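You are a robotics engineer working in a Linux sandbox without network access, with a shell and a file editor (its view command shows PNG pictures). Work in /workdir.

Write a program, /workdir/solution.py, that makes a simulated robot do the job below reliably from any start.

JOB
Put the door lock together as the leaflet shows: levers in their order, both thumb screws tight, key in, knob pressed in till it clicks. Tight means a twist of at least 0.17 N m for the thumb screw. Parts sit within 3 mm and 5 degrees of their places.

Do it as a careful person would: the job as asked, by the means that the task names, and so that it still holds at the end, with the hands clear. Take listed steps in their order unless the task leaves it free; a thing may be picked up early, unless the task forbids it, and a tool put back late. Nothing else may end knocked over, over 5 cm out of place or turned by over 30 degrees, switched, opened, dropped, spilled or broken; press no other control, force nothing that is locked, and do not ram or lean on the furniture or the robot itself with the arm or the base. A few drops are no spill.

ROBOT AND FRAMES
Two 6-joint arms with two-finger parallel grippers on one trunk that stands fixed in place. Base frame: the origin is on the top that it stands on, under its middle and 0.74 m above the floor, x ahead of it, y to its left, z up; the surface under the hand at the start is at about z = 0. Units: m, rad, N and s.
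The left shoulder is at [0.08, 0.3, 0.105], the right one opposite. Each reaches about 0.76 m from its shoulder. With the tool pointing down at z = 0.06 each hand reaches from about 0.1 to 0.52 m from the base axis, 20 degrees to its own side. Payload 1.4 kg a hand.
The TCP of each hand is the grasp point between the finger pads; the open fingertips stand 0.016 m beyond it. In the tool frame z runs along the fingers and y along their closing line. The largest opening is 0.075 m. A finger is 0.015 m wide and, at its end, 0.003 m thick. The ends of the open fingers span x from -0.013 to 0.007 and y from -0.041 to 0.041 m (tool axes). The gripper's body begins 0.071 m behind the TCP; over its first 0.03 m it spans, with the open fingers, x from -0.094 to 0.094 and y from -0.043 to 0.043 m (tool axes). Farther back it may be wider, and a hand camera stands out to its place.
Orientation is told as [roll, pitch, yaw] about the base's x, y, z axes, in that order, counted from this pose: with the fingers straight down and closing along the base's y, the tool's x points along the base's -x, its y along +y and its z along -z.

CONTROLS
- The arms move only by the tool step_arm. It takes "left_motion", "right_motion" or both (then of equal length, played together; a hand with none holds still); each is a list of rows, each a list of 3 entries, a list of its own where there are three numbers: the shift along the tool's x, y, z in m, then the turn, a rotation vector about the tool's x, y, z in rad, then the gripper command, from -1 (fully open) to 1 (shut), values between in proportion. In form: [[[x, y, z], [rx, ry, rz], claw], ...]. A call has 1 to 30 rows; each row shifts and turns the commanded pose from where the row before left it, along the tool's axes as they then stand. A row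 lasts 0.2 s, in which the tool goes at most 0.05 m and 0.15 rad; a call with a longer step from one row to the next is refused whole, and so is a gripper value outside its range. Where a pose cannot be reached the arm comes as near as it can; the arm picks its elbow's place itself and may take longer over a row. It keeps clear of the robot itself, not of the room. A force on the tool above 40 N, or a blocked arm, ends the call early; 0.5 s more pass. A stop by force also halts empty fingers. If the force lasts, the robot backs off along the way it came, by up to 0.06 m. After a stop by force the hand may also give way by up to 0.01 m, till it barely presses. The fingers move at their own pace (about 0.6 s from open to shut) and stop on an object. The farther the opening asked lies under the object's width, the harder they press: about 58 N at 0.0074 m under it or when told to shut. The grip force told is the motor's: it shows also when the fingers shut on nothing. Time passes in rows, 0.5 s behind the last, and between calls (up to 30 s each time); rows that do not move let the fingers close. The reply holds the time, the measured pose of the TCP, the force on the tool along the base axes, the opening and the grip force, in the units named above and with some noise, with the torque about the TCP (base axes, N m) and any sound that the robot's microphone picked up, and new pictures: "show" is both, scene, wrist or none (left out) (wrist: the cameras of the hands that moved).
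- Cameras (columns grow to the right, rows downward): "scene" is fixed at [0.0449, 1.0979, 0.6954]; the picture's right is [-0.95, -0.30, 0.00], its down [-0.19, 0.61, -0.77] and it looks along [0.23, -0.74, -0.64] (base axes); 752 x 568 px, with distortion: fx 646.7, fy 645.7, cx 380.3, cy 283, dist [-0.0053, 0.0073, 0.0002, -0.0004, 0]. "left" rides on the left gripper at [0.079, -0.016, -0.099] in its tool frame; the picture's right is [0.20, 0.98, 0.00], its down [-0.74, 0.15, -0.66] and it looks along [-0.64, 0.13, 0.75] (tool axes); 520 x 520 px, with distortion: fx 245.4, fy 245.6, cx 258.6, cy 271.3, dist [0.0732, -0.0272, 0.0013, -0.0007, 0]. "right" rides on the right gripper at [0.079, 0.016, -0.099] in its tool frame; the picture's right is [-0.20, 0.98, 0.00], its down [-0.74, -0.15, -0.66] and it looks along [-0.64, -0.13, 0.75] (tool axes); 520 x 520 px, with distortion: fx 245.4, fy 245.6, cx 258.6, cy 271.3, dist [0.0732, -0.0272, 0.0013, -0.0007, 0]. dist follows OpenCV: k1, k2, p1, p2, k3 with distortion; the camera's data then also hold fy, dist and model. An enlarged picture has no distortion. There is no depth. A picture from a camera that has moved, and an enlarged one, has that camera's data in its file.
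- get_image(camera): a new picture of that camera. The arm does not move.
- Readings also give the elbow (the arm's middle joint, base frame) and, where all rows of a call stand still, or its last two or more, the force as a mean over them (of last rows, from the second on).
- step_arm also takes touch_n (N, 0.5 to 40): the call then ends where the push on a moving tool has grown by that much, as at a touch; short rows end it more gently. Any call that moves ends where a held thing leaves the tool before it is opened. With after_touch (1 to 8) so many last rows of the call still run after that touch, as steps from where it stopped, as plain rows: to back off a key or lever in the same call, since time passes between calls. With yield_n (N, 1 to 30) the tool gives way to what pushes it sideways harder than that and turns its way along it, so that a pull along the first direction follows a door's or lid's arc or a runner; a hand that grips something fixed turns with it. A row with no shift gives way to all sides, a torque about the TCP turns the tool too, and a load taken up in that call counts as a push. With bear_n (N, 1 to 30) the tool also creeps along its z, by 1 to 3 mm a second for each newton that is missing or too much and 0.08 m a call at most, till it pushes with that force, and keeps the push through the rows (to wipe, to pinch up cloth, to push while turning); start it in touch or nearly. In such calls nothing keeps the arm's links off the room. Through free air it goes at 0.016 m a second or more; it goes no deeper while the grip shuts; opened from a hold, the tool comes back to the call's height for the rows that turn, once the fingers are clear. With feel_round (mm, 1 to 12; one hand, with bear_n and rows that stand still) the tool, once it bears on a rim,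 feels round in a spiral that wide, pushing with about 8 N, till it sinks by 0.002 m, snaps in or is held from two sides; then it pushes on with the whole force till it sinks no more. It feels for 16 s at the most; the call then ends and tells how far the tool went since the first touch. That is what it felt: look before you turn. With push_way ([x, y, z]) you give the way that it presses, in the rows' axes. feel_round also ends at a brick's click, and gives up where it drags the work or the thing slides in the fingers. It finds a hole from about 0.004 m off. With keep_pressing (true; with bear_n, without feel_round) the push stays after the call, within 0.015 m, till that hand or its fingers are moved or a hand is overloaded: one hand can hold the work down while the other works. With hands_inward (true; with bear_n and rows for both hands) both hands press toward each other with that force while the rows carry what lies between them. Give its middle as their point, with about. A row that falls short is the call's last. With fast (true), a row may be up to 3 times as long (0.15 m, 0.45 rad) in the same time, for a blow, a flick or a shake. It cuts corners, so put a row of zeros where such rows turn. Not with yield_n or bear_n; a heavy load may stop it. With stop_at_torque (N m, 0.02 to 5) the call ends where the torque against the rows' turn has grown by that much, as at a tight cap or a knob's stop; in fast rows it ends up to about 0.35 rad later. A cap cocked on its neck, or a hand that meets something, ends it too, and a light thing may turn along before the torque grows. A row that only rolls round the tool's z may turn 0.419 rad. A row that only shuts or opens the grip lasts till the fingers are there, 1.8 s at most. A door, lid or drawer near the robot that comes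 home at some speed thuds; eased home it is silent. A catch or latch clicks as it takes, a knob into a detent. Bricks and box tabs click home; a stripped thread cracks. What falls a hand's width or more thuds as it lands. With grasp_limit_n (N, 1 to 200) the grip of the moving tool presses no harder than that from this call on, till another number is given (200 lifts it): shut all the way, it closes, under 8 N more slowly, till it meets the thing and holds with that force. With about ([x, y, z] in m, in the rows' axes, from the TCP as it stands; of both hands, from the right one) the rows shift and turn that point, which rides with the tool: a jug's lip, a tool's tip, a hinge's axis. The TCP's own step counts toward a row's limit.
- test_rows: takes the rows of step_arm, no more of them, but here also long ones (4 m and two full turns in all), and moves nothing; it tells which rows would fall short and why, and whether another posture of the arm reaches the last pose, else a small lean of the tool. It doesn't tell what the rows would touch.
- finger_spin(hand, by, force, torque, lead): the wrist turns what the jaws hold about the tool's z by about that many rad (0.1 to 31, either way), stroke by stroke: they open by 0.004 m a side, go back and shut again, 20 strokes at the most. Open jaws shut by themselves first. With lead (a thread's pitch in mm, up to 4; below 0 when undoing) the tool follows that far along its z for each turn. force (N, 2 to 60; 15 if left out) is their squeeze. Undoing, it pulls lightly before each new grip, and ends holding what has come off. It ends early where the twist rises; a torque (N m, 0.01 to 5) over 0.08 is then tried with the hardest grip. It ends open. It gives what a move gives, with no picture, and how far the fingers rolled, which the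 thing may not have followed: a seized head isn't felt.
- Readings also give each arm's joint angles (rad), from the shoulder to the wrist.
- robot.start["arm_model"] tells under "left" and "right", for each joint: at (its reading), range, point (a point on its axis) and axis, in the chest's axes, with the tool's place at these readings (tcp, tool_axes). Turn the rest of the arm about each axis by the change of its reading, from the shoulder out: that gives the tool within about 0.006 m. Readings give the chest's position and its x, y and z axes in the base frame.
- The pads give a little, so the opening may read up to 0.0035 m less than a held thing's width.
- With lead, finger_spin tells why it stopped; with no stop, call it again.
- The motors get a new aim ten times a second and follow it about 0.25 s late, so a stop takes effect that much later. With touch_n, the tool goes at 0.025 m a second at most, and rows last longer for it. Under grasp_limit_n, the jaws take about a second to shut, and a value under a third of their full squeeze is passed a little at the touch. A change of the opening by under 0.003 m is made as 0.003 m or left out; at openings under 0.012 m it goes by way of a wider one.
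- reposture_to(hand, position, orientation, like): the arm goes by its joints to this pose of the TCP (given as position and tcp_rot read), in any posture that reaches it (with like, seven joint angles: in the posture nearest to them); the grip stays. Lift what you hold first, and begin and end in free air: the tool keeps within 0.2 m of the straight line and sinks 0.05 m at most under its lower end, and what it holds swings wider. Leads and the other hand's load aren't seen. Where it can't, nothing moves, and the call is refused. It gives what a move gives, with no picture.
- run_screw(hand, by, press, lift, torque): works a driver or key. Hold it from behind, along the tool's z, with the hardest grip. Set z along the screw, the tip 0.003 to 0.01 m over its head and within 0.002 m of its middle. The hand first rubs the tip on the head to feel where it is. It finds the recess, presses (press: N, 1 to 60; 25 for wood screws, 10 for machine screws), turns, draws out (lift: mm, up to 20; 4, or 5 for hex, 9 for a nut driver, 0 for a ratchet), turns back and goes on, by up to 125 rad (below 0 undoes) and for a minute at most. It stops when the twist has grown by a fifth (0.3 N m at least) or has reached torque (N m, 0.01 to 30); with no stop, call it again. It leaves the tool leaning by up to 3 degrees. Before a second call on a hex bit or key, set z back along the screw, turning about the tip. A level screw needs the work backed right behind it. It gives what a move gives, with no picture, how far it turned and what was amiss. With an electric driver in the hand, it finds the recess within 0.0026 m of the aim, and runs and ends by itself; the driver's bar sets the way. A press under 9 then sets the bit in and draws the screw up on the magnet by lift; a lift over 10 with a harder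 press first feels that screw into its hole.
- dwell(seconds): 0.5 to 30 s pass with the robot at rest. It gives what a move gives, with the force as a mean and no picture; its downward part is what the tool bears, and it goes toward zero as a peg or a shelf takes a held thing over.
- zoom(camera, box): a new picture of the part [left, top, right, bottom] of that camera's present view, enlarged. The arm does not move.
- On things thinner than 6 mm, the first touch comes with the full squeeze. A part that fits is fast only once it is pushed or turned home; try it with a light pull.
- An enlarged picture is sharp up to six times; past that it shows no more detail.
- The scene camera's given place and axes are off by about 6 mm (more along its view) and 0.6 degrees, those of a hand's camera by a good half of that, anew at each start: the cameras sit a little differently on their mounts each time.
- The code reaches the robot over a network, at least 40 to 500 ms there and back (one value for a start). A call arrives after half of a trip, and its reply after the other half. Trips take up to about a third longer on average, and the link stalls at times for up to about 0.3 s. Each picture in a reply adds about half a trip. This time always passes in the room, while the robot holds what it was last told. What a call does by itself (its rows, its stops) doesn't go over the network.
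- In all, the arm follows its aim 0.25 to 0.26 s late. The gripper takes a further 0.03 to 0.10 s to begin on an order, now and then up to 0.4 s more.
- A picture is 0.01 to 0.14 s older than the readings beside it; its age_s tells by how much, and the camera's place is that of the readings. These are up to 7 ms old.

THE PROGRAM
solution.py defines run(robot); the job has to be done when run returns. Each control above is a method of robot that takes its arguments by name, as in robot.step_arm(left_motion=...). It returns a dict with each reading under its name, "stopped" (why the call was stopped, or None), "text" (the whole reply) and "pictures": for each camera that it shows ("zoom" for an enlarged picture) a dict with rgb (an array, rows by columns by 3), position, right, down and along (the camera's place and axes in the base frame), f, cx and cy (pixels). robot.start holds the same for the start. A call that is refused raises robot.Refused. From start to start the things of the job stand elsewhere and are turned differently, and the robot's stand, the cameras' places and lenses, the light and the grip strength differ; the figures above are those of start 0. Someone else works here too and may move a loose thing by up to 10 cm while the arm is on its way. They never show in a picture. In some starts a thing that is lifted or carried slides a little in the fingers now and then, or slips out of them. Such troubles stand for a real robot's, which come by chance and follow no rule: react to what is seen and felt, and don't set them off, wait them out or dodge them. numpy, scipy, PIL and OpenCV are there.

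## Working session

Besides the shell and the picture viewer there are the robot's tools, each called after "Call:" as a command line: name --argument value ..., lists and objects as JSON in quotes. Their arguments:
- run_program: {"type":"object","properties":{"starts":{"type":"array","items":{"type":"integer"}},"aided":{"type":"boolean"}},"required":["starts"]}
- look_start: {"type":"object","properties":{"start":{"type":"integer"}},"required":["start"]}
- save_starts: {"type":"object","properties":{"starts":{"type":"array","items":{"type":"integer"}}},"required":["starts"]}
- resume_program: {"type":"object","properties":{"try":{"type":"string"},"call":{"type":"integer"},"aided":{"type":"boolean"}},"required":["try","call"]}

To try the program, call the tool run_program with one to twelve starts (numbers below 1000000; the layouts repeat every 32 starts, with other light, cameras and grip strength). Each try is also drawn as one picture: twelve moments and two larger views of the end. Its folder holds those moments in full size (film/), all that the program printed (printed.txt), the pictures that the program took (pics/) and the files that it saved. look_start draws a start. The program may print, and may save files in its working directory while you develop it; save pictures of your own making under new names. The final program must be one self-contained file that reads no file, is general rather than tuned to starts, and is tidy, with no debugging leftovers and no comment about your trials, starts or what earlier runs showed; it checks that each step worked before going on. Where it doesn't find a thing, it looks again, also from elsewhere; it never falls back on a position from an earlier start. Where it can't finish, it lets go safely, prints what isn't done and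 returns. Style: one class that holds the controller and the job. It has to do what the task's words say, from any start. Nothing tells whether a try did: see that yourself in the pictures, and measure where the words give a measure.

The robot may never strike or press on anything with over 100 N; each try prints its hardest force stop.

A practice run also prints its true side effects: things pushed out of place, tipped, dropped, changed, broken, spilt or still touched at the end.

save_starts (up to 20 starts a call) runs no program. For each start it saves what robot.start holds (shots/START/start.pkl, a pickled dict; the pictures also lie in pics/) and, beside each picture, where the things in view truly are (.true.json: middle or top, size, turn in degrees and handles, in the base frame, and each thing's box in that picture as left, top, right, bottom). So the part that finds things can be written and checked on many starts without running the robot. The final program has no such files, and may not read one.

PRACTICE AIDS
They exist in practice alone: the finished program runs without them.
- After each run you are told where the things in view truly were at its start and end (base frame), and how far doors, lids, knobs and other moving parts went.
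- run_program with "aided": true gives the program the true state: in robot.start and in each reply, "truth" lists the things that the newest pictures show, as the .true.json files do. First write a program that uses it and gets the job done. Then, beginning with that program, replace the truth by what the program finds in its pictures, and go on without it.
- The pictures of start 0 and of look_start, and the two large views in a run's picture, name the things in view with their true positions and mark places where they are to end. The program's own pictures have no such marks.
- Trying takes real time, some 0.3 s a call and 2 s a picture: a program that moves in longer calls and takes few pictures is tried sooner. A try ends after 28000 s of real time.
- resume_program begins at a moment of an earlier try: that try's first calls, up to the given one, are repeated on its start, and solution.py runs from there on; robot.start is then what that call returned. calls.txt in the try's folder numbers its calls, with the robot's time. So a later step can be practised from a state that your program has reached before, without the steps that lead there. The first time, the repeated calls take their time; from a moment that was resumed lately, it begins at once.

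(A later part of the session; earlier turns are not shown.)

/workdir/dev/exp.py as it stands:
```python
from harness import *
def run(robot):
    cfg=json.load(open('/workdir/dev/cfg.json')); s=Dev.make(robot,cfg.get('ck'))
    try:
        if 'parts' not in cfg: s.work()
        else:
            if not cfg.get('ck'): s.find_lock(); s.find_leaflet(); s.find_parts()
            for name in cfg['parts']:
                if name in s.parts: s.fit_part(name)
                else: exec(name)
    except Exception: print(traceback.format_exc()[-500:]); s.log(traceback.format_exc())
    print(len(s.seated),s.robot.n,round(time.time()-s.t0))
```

View /workdir/runs/036_start65/film.png

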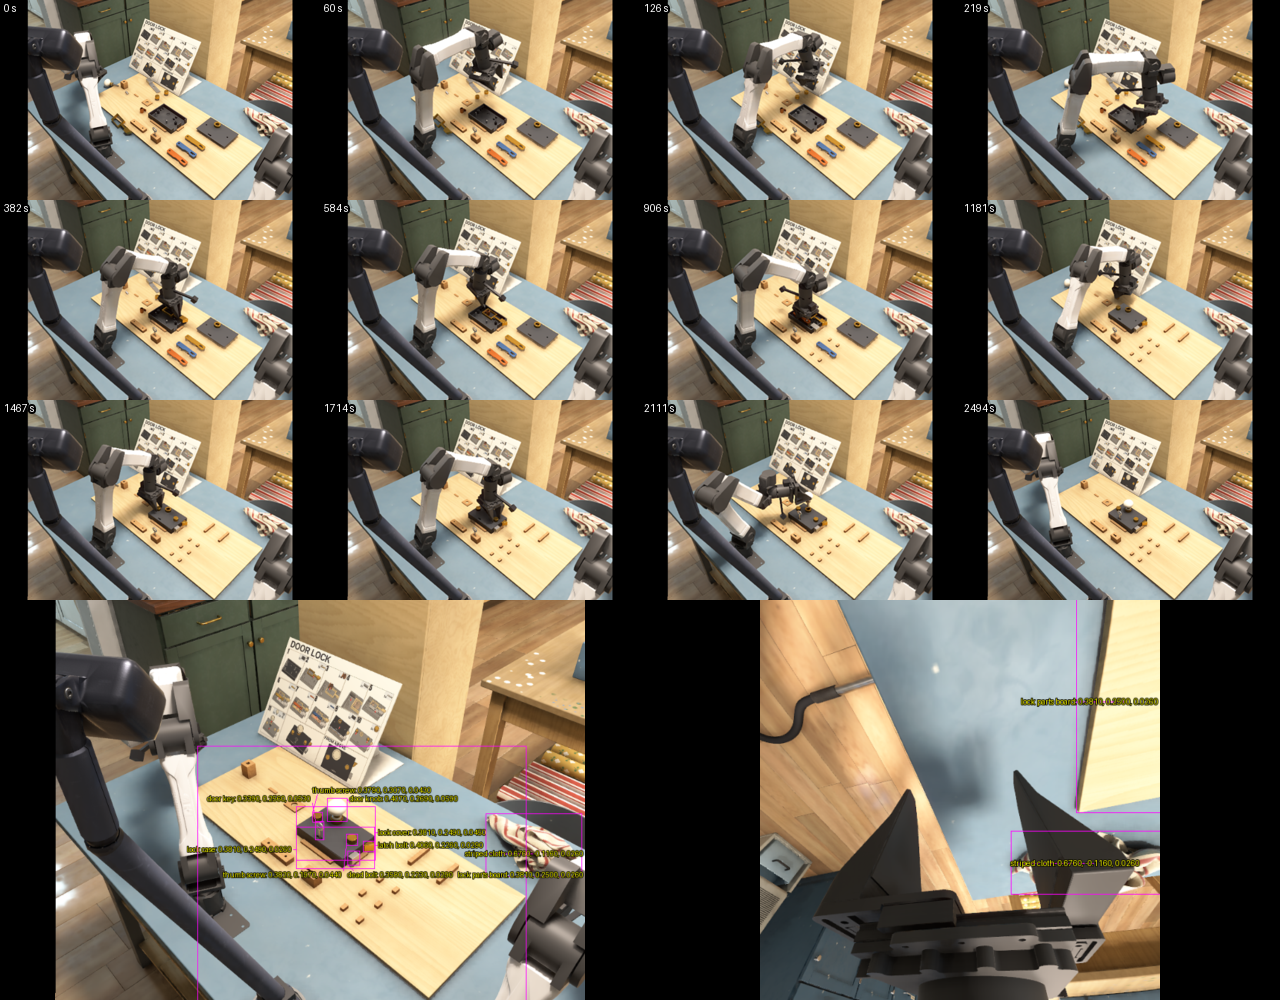

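```bash
cd /workdir && L=runs/036_start65/log.txt; n=$(grep -n "PLAN knob 0" $L | cut -d: -f1); sed -n "${n},$((n+22))p" $L | sed 's/ stops so far.*//' | cut -c1-130; sed -n "$((n+23)),\$p" $L | grep -E "WATCH|dip|INSERT|SITS|anchor|see_grip|overlook.*False|locate none" | sed 's/ L \[.*//' | cut -c1-100 | awk '/WATCH/{w=$0;next} {if(w)print w; w=""; print}' | paste - - | sed -E 's/ +/ /g' | head -90
```

```text
PLAN knob 0 final at [-434.3  -38.5   19. ] tip [ 2.7  7.5 62.9] w 46.0+14 lean 28/63 goal [-20.  26.   6.   0.   0.   0.] 4s
   [988] step 30  z84.3 F[-5.1 -7.  -2.1] T-0.04 gap60.1 g0  
   [989] step 8  z74.8 F[ -4.5 -10.5  -3.6] T-0.09 gap60.1 g0  
  anchor 990 True [0.1 2.7 0.1]
  grasp 991 knob score 0.60 n 320 [-1.5  2.2 -0.9] [ 7.9  2.  -0.6]
   [992] step 12  z29.5 F[2.3 6.9 1.2] T0.00 gap60.1 g0  
   [993] step 13  z29.6 F[-0.8 -1.3 -2.1] T0.05 gap60.1 g0  
  shake [  3. -21.   4.  -6. -14.  -3.] miss [-1.  9. 21. -5.  6. -1.]
   [994] step 13  z41.2 F[-0.8 -0.4 -1.2] T0.01 gap60.1 g0  
  shake [  1.  -9. -21.   5.  -6.   1.] miss [ 1. -7.  1. -1. -0.  1.]
   [995] step 13  z43.5 F[1.3 3.3 1.3] T-0.01 gap60.1 g0  
  shake [-1.  7. -1.  1.  0. -1.] miss [ -1.  -3. -16.   6.  -0.  -1.]
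  grasp 996 knob score 0.45 n 328 [-4.3 10.1  0.8] [ 3.7  1.6 -7.9]
   [997] step 12  z37.7 F[-2.4 -4.  -0.4] T0.03 gap60.1 g0  
   [998] step 13  z23.7 F[ 0.  -0.1  0.2] T0.03 gap60.1 g0 STOP stopped in row 3 (left hand): the force on the tool passed its lim
  shake [ 1. -9. 52. 29.  4.  2.] miss [  2.   6.  14. -35.   3.  15.]
   [999] step 13  z27.9 F[2.4 5.  0.6] T-0.01 gap60.1 g0 
  shake [ -2.  -6. -14.  35.  -3. -15.] miss [  4.  -1.   9. -31.   3. -23.]
   [1000] step 13  z27.6 F[-2.6 -5.8 -2.1] T-0.01 gap60.1 g0 
  shake [-4.  1. -9. 31. -3. 23.] miss [  2.  -5.  21. -31.   2.  -2.]
   [1001] step 4  z25.4 F[-0.1 -2.2 -1.6] T0.00 gap60.1 g0 
   [1002] step 3  z25.9 F[ 2.5  2.  -0.7] T0.00 gap45.2 g53 
   [1003] step 5  z31.7 F[ 3.3  9.5 -1.9] T-0.06 gap45.2 g53 
 anchor 1011 True [ 0.8 -0.2 0.7]	 see_grip 1012 knob score 0.37 n 366 [-0.4 0.2 1.4] [-0.8 3.3 2.5]
 see_grip 1012 knob score 0.36 n 340 [-0.5 0.2 1.4] [-0.1 3.3 2.7]	 locate none
 WATCH 1027 off [-1.4 3.1 47.1] [ 5.6 1.1 -0.6]	 dip 57 -> 70 lag 1
 WATCH 1042 off [ 0.2 0.6 29.7] [ 2.1 -0.8 0.3]	 dip 25 -> 39 lag 0
 WATCH 1045 off [ 0.7 -1.5 17.6] [-0.1 -1.3 -0.3]	 dip 39 -> 36 HELD lag 12
 WATCH 1049 off [-0.9 -2.1 9.4] [-2. -2.2 0.2]	 dip 38 -> 17 HELD lag 23
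 WATCH 1052 off [ 1.8 -0.6 11.6] [-1.2 -4.1 0.1]	 dip -23 -> -39 lag -16
 WATCH 1063 off [-0.9 -0.3 12.5] [-0.8 -2.7 -0.1]	 dip -18 -> -30 lag -21
 WATCH 1072 off [-1.1 -0.5 12.5] [ 0.1 -1.1 -0.7]	 dip -15 -> -16 lag -25
 WATCH 1080 off [-1.3 0.3 13.8] [-0.2 -2.2 0.2]	 dip 33 -> 27 HELD lag 27
 WATCH 1083 off [-0.3 -0.2 11.3] [-1.1 -3.3 -0.2]	 dip 31 -> 10 HELD lag 39
 WATCH 1087 off [ 1.4 0. 11.2] [-1.5 -4.2 -0.4]	 dip -25 -> -23 lag -17
 WATCH 1091 off [ 1.8 0.4 11.3] [-1. -3.1 -0.5]	 dip -28 -> -26 lag -16
 WATCH 1096 off [ 0.1 -0.3 10.7] [-0.6 -1.1 -0.6]	 dip -16 -> -19 lag -22
 WATCH 1106 off [-1.6 0.7 11.3] [-1.3 -1.9 0.4]	 dip -21 -> -24 lag -11
 WATCH 1111 off [ 2.1 4.4 17.4] [-0.6 -2.8 0.9]	 dip 4 -> 12 HELD lag 8
 WATCH 1113 off [ 1.7 1.1 16.5] [-0.2 -2.7 0.3]	 dip 11 -> 12 HELD lag 19
 WATCH 1117 off [ 0.8 0.9 11.7] [-0.5 -2.2 -0.6]	 dip -36 -> -34 lag -16
 WATCH 1125 off [-2.3 -1. 10.7] [-1.7 -2.9 0.6]	 dip -15 -> -14 lag -15
 WATCH 1135 off [-0.5 -0.7 10.8] [-0.8 -1.7 -0.3]	 dip 33 -> 16 HELD lag 24
 WATCH 1137 off [ 0.2 -0.9 10.5] [-1.3 -2.7 -0.6]	 dip 25 -> 12 HELD lag 27
 WATCH 1140 off [ 0.8 -0.5 10.3] [-1.9 -4.2 -0.3]	 dip -11 -> -9 lag -16
 WATCH 1142 off [ 1.2 0.1 10.6] [-1.6 -3.9 -0.5]	 dip -19 -> -18 lag -15
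 WATCH 1147 off [ 0.8 0.5 11.4] [-0.9 -2.4 -0.6]	 dip -17 -> -21 lag -10
 WATCH 1155 off [ 1.6 1.3 14.6] [-0.3 -3.1 0.1]	 dip 28 -> 24 HELD lag 24
 WATCH 1158 off [ 1.3 0.4 10.5] [-1.6 -3.7 0. ]	 dip 32 -> 16 HELD lag 31
 WATCH 1162 off [ 1. 0.4 11.1] [-1.8 -5. -0.4]	 dip -35 -> -43 lag -25
 anchor 1168 False [-0. -0. -0.]	 see_grip 1169 knob score 0.36 n 374 [ 3.1 -0.6 -3.1] [-1. -1. 1.5]
 see_grip 1169 knob score 0.36 n 374 [ 3.1 -0.6 -3.2] [-1.1 -1.1 1.5]	 WATCH 1179 off [ 0.7 1.5 44.8] [ 4.7 1.1 -0.6]
 dip 50 -> 51 lag 13	 WATCH 1183 off [ 0.5 0.3 33.2] [2.5 0.3 0.2]
 dip 10 -> 18 lag 6	 WATCH 1189 off [-0.7 0.8 29.1] [2.2 0.8 0.2]
 dip 24 -> 29 HELD lag 16	 WATCH 1193 off [-0.5 1.9 26.3] [ 3.5 2.2 -0.8]
 dip 9 -> 7 HELD lag 22	 WATCH 1198 off [-0.1 1.7 26.5] [2.1 1.1 0.3]
 dip -39 -> -36 lag -17	 WATCH 1207 off [-2. 2. 29.4] [1.2 0.5 0.6]
 locate none	 WATCH 1216 off [-3.6 1.2 26.9] [1.7 1.9 0.7]
 dip -22 -> -30 lag -6	 WATCH 1220 off [-1.7 0.9 35.1] [1.8 0.9 0.4]
 dip 14 -> 23 lag 5	 WATCH 1228 off [-1. 0.2 30.9] [0.7 0.4 0.4]
 dip 30 -> 35 HELD lag 5	 WATCH 1231 off [-0.8 0.3 21. ] [-0.4 0.4 -0.1]
 dip 9 -> 12 HELD lag 17	 WATCH 1236 off [-1.9 0.1 14.6] [-0.5 0.6 -0.5]
 dip -14 -> -28 lag -12	 WATCH 1242 off [ 0.1 2.3 23.1] [ 0.7 -0.4 0.4]
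 dip -5 -> -8 lag -18	 WATCH 1246 off [ 0.5 3.6 26.6] [ 2.1 -0.3 0.4]
 dip 4 -> 7 lag 13	 WATCH 1261 off [-0.7 1.2 16.7] [-2.4 0.1 0.1]
 dip 23 -> 23 lag 20	 WATCH 1264 off [ 1.2 -0.7 14. ] [-1.7 -0.2 -0. ]
 dip 34 -> 23 HELD lag 29	 WATCH 1268 off [ 1.1 -0.8 11. ] [-2.7 -1. -0.3]
 dip 29 -> 3 HELD lag 37	 WATCH 1271 off [ 1.6 -1.1 10.3] [-3.3 -2. 0.3]
 dip -9 -> -10 lag -13	 WATCH 1273 off [ 1.6 -1.1 10.6] [-3.1 -1.8 0.2]
 dip -8 -> -5 lag -23	 WATCH 1277 off [ 1.5 -1.1 10.9] [-2.9 -1.5 0.1]
 dip -5 -> -7 lag -13	 WATCH 1280 off [ 1. -1. 11.3] [-2.5 -0.6 -0.3]
 dip 3 -> 0 lag -2	 WATCH 1282 off [-0.7 -1.2 11.2] [-2.4 -0.3 -0.6]
 dip 11 -> 12 lag 13	 WATCH 1292 off [ 1.2 1.3 16.3] [-1.1 -1.5 0.1]
 dip 39 -> 19 HELD lag 21	 WATCH 1294 off [ 1.8 2. 14.4] [-1.3 -1.4 -0.4]
 dip 23 -> 14 HELD lag 32	 WATCH 1298 off [ 2. 2. 14.5] [-1.7 -2.9 -0. ]
 dip -61 -> -63 lag -19	 WATCH 1301 off [ 0.9 5.9 26.1] [ 1.4 -1.2 0.2]
 dip -27 -> -32 lag -26	 WATCH 1306 off [-0.3 5.8 32.4] [ 3.1 0.6 -0.3]
 dip -3 -> 0 lag -4	 WATCH 1308 off [-1.2 3. 27. ] [1.9 0.8 0.1]
 dip 4 -> 14 lag 6	 WATCH 1311 off [-0.9 3.1 21.6] [ 0.3 1. -0. ]
 dip -26 -> -30 lag -10	 WATCH 1324 off [-2.6 -0.3 18. ] [-1.4 1.2 0.6]
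 dip 30 -> 29 HELD lag 11	 WATCH 1326 off [-4.6 -1.6 12.3] [-2.1 0.9 0. ]
 dip 34 -> 19 HELD lag 21	 WATCH 1329 off [-1.6 -3.3 7.5] [-4.8 -1.4 0.4]
 dip 23 -> 15 HELD lag 40	 anchor 1336 False [-0. -0. 0.]
 see_grip 1337 knob score 0.45 n 361 [2.8 0.7 2. ] [-2.2 -9.4 4.1]	 WATCH 1343 off [ 7.6 4.8 54.6] [ 7.6 -1.2 -1.5]
 dip 48 -> 47 lag 15	 WATCH 1356 off [-0.3 1.4 33.3] [ 3.6 -0. 0.4]
 dip 7 -> 6 lag 21	 WATCH 1362 off [-0.3 1.4 32.3] [ 3.5 -0.1 0.3]
 dip 31 -> 31 lag 32	 WATCH 1368 off [-0.1 1.4 25.8] [2.8 0.6 0. ]
 dip 23 -> 5 HELD lag 40	 WATCH 1373 off [ 0.3 1.5 25.9] [ 2.6 0.4 -0.2]
 dip 19 -> 7 HELD lag 35	 WATCH 1378 off [ 0.7 1.2 25.5] [ 2.1 0.2 -0.4]
 dip -16 -> -20 lag -11	 WATCH 1398 off [ 1. 2. 31.5] [ 1.9 -1. 0.3]
 dip 31 -> 23 HELD lag 37	 WATCH 1403 off [ 0.7 1.7 25.9] [ 1.9 -0.2 -0.1]
 dip 22 -> 9 HELD lag 35	 WATCH 1408 off [ 0.5 2.4 26.1] [ 1.4 0.2 -0.2]
 dip -31 -> -33 lag -12	 WATCH 1411 off [ 2.2 1.6 33.6] [ 0.6 -1.3 0.1]
 dip -1 -> 0 lag 0	 WATCH 1438 off [-1.1 0.7 30.3] [ 0.4 0. -0. ]
 dip 28 -> 26 HELD lag 32	 WATCH 1443 off [-1.5 2.5 26.4] [1.1 1.3 1. ]
 dip 20 -> 4 HELD lag 38	 WATCH 1448 off [-1.3 2.6 26.4] [ 1.5 2.3 -0.2]
 dip -32 -> -33 lag -14	 WATCH 1471 off [ 0.8 -1.1 31. ] [-0.7 -0.2 0.1]
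 dip 28 -> 27 lag 23	 WATCH 1475 off [-0.2 -1. 23.2] [-0.4 0.9 0.2]
 dip 27 -> 26 lag 20	 WATCH 1480 off [-0. -0.9 16.9] [-1. 0.7 -0.2]
 dip 20 -> 21 lag 19	 WATCH 1484 off [-0. -0.9 11.4] [-2. 0.2 0.3]
 dip 25 -> 23 lag 16	 WATCH 1487 off [-0.5 -1.2 6.5] [-2.7 -0. 0.7]
 dip 25 -> 23 HELD lag 36	 WATCH 1493 off [-0.2 -0.9 3.1] [-2.9 -0.2 0.1]
INSERT -> True	 anchor 1500 True [ 0.1 -0.5 1. ]
SITS knob True []	 anchor 1503 True [-0.5 -0.1 0.4]
```

```bash
cd /workdir && cat > tools/seg.sh <<'E'
#!/bin/bash
# seg.sh RUN "name": compact insertion log of a part
L=/workdir/runs/$1/log.txt; n=$(grep -n "PLAN $2 0" $L | head -1 | cut -d: -f1); m=$(grep -n "checkpoint $2 call" $L | head -1 | cut -d: -f1)
sed -n "${n},${m:-\$}p" $L | grep -E "WATCH|dip|INSERT|SITS|PLAN|TAKE|locate none" | sed 's/ L \[.*//; s/WATCH //; s/ off//' | cut -c1-100 | awk '/^ +[0-9]+ \[/{w=$0;k++;next} {if(w)printf "%s x%d |", w,k; w="";k=0; print}' | sed -E 's/ +/ /g'
E
chmod +x tools/seg.sh; tools/seg.sh 036_start69 "first screw"; tools/seg.sh 036_start65 "copper lever"; tools/seg.sh 036_start65 "latch bolt";  tools/seg.sh 036_start65 "follower"; tools/seg.sh 036_start69 cover
```

```text
PLAN first screw 0 final at [ 55.4 -84.7 29.9] tip [ 0. 0. 14.] w 22.7+14 lean 1/0 goal [-58. -2.
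TAKE -> True gap 21.2
 572 [-0.7 -2.1 17.1] [ 3.6 -1.4 -0.5] x2 | dip 17 -> 26 lag 11
 577 [-0. 0.6 11.5] [ 3.9 -1.4 0.1] x2 | dip 24 -> 13 HELD lag 26
 579 [-0.3 0.8 12.1] [ 3.2 -1.7 -0.1] x1 | dip 24 -> 2 HELD lag 36
 582 [-2.5 3.6 12.3] [ 3.1 -1. -0.2] x1 | dip -19 -> -20 lag -12
 589 [ 0.2 0.3 15.3] [ 4. -1.9 0.2] x4 | dip 25 -> 19 HELD lag 38
 593 [-0.3 -0.3 12.4] [ 2.6 -1.2 0.1] x1 | dip 16 -> 8 HELD lag 39
 598 [-1.9 0.9 9.2] [ 2.1 -0.9 -0.1] x1 | dip -17 -> -20 lag -18
 610 [-0.4 1.2 12.7] [ 2.8 -2. -0.1] x6 | dip 26 -> 4 HELD lag 36
 612 [-0.5 1.1 12.8] [ 2.6 -2. -0.1] x1 | dip 26 -> 2 HELD lag 38
 615 [-2.5 2.6 13. ] [ 2.6 -1.4 -0.3] x1 | dip -19 -> -30 lag -15
 626 [ 0.3 0.2 16.8] [ 3.7 -2.3 -0.2] x5 | dip 28 -> 23 HELD lag 34
 630 [-0.2 -0.8 12.4] [ 2.4 -1.7 -0.3] x1 | dip 16 -> 9 HELD lag 38
 635 [-0.5 0.4 9.3] [ 1.8 -1. -0.5] x1 | dip -17 -> -17 lag -23
 645 [ 0.9 1.4 13.7] [ 2.7 -1.8 -0.1] x5 | dip 30 -> 4 HELD lag 36
 647 [ 0.8 1.1 12.8] [ 2.5 -1.8 -0.1] x1 | dip 20 -> 16 HELD lag 37
 652 [-0.5 -0.2 9.4] [ 1.1 -1.2 -0. ] x1 | dip -16 -> -14 lag -16
 661 [ 1.3 -0.7 18.6] [ 3.2 -0.8 -0.2] x2 | dip 25 -> 25 lag 14
 665 [ 0.1 1.1 14.4] [ 3.2 -1.2 0. ] x2 | dip 34 -> 37 lag 12
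 668 [-2.9 0.4 5.9] [ 1.1 0.2 -0.3] x1 | dip 17 -> 6 HELD lag 36
 672 [-1.6 0.3 5.7] [ 0.8 1.2 -0.1] x1 | dip 15 -> 2 HELD lag 38
 676 [-3.3 0.5 5.9] [ 1.1 1.1 -0. ] x1 |INSERT -> True
SITS first screw True []
PLAN copper lever 0 final at [ 169.4 -130.2 22.8] tip [-18. 0. -1.5] w 22.0+14 lean 0/0 goal 
TAKE -> True gap 21.1
 507 [ 0.3 0.6 17.7] [ 4. -0.4 0. ] x3 | dip 13 -> 16 lag 18
 512 [ 0.6 0.6 13.7] [ 3.4 -0.6 -0. ] x2 | dip 22 -> 31 lag 18
 516 [ 0.2 -0.3 5.5] [ 2. -0.3 -0. ] x1 | dip 25 -> 17 HELD lag 30
 520 [0.3 1. 3.7] [ 1.8 -0.1 0.1] x1 | dip 24 -> 2 HELD lag 36
 523 [0.3 0.8 3.7] [ 1.6 -0.2 -0.3] x1 | dip -14 -> -16 lag -19
 529 [0.4 0.5 6.2] [ 1.9 -0.4 -0. ] x3 | dip 22 -> 10 HELD lag 38
 532 [ 0.3 -0.1 3.6] [ 1.6 -0.2 0. ] x1 | dip 21 -> 1 HELD lag 34
 535 [0.3 0.8 3.6] [ 2. -0.1 0.1] x1 | dip -14 -> -13 lag -16
 544 [0.2 1.1 6. ] [ 2.1 -0.2 0.1] x5 | dip 22 -> 14 HELD lag 40
 548 [0.3 0.5 3.6] [ 1.7 -0.1 0.1] x1 | dip 25 -> 2 HELD lag 37
 551 [0.3 0.7 3.5] [ 1.8 0.1 -0.2] x1 | dip -15 -> -13 lag -21
 559 [ 0.4 -0. 6.3] [ 1.9 -0.2 0.3] x4 | dip 22 -> 12 HELD lag 37
 562 [ 0.4 -0.1 3.6] [ 1.6 -0. 0.2] x1 | dip 24 -> 2 HELD lag 36
 565 [0.3 0.4 3.5] [1.7 0.1 0. ] x1 |INSERT -> True
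SITS copper lever True []
PLAN latch bolt 0 final at [ -98.8 -176.8 17.6] tip [22.5 0. 3. ] w 7.6+14 lean 10/9 goal [25. 
TAKE -> True gap 7.4
 132 [ 0.1 -1.8 30.6] [ 3.6 -0.8 -0.3] x2 | dip 21 -> 26 lag 22
 145 [-0. 0.4 22.5] [-1.3 -0.8 0. ] x6 | dip 19 -> 16 lag 28
 148 [ 0.1 -0.2 18. ] [-2.1 -1.2 -0.1] x1 | dip 22 -> 6 HELD lag 38
 152 [ 0.6 0.2 17.9] [-2.1 -1.2 0. ] x1 | dip 21 -> 5 HELD lag 37
 156 [ 0.8 0.5 17.8] [-2.2 -1.5 -0.1] x1 | dip -13 -> -16 lag -19
 170 [ 0.1 1.2 23.3] [-1.3 -1.1 0. ] x7 | dip 26 -> 24 lag 37
 175 [ 0.2 0.3 17.8] [-2.4 -1.2 0. ] x1 | dip 19 -> 4 HELD lag 40
 179 [ 0.4 0.4 17.8] [-2.7 -1.3 0.1] x1 | dip 18 -> 22 lag 21
 183 [ 0.4 -2. 9.8] [-4. -1.5 0.1] x1 | dip 21 -> 20 lag 26
 187 [-0.2 -1.4 3. ] [-4.4 -0.9 0.2] x1 | dip 20 -> 9 HELD lag 37
 191 [-0.3 -1.6 -0. ] [-5. -0.9 0.1] x1 |INSERT -> True
SITS latch bolt True []
PLAN follower 0 final at [-124.4 -49.9 32.1] tip [ 0. 0. 16.5] w 17.9+14 lean 0/0 goal [-20. 
TAKE -> True gap 16.0
 216 [ 0.9 0.6 19.2] [ 2.8 -1. -0.2] x2 | dip 39 -> 28 HELD lag 40
 220 [-0.1 2.9 12. ] [ 2.1 -0.5 0.1] x1 | dip 20 -> 8 HELD lag 43
 224 [ 0.4 3. 11.5] [ 2. -0.4 0.2] x1 | dip 19 -> 3 HELD lag 48
 228 [ 0.2 2.6 11.7] [ 2. -0.2 0.2] x1 | dip 18 -> 3 HELD lag 46
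 232 [ 0.3 2.6 11.7] [ 2.2 -0.4 0.1] x1 | dip 15 -> 1 HELD lag 43
 235 [ 0.2 2.5 11.7] [ 2.3 -0.4 0.2] x1 | dip 15 -> 1 HELD lag 43
 238 [ 0.2 2.5 11.6] [ 2.2 -0.4 0.2] x1 | dip 15 -> 1 HELD lag 43
 241 [ 0.2 2.3 11.8] [ 2.3 -0.1 0.2] x1 | dip 16 -> 0 HELD lag 44
 244 [ 0.1 2.3 11.9] [ 2.3 -0. 0.4] x1 | dip 16 -> 0 HELD lag 45
 247 [ 0.2 2.3 11.8] [ 2.4 -0.2 0.4] x1 | dip 37 -> -0 HELD lag 40
 249 [ 0.2 2.3 11.8] [ 2.4 -0.2 0.3] x1 | dip 31 -> 21 HELD lag 40
 254 [-0.5 -2.8 3.3] [0.5 0.2 0.4] x1 | dip -13 -> -17 lag -20
 266 [-0.2 1.4 8.1] [ 2.1 -0.1 0.1] x6 | dip 24 -> 23 lag 26
 269 [-0.4 -0.2 1.3] [1.5 0.1 0.9] x1 | dip 13 -> 3 HELD lag 34
 273 [-0. 0.6 0.3] [ 1.5 -0.2 0.2] x1 |INSERT -> True
SITS follower True []
PLAN cover 0 final at [193.3 121. 32.8] tip [-19.5 26.4 5. ] w 29.6+14 lean 9/9 goal [ 0. 0. 2
TAKE -> True gap 29.2
 487 [ 1.2 -1.9 13.3] [ 3. -0.1 0. ] x2 | dip 25 -> 23 lag 30
 504 [-0.3 1.3 7.7] [ 2.7 0.2 -0.1] x8 | dip 30 -> 4 HELD lag 36
 506 [-0.3 0.2 6.4] [2.7 0.2 0.1] x1 | dip 23 -> 18 HELD lag 37
 511 [ 0.1 -0.8 2.2] [1.4 0.2 0. ] x1 | dip -16 -> -18 lag -12
 524 [-0.2 1.5 6.5] [2.7 0.1 0. ] x7 | dip 29 -> 20 HELD lag 36
 528 [ 0.1 -0.5 2. ] [ 1.7 -0. -0.1] x1 | dip 21 -> 2 HELD lag 40
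 532 [-0.1 -0.3 2.2] [ 1.6 0. -0.3] x1 | dip -16 -> -21 lag -8
 539 [-0.2 1.2 6.4] [ 2.8 -0. 0.1] x4 | dip 28 -> 19 HELD lag 38
 543 [-0.4 -0.6 2.2] [ 1.7 -0. 0.1] x1 | dip 23 -> 2 HELD lag 35
 546 [-0.1 -0.4 2.1] [ 1.8 -0.1 -0.3] x1 |INSERT -> True
SITS cover True []
```

```bash
cd /workdir && cat solution.py && cat dev/cfg.json && wc -l src/*.py
```

```text
import sys; sys.path.insert(0,'/workdir/dev')
from exp import run
{}
    85 src/p0_head.py
   196 src/p1_shapes.py
   184 src/p2_parts.py
   184 src/p3_vision.py
   294 src/p4_ctrl.py
   386 src/p5_see.py
   448 src/p6_work.py
   106 src/p7_job.py
  1883 total
```

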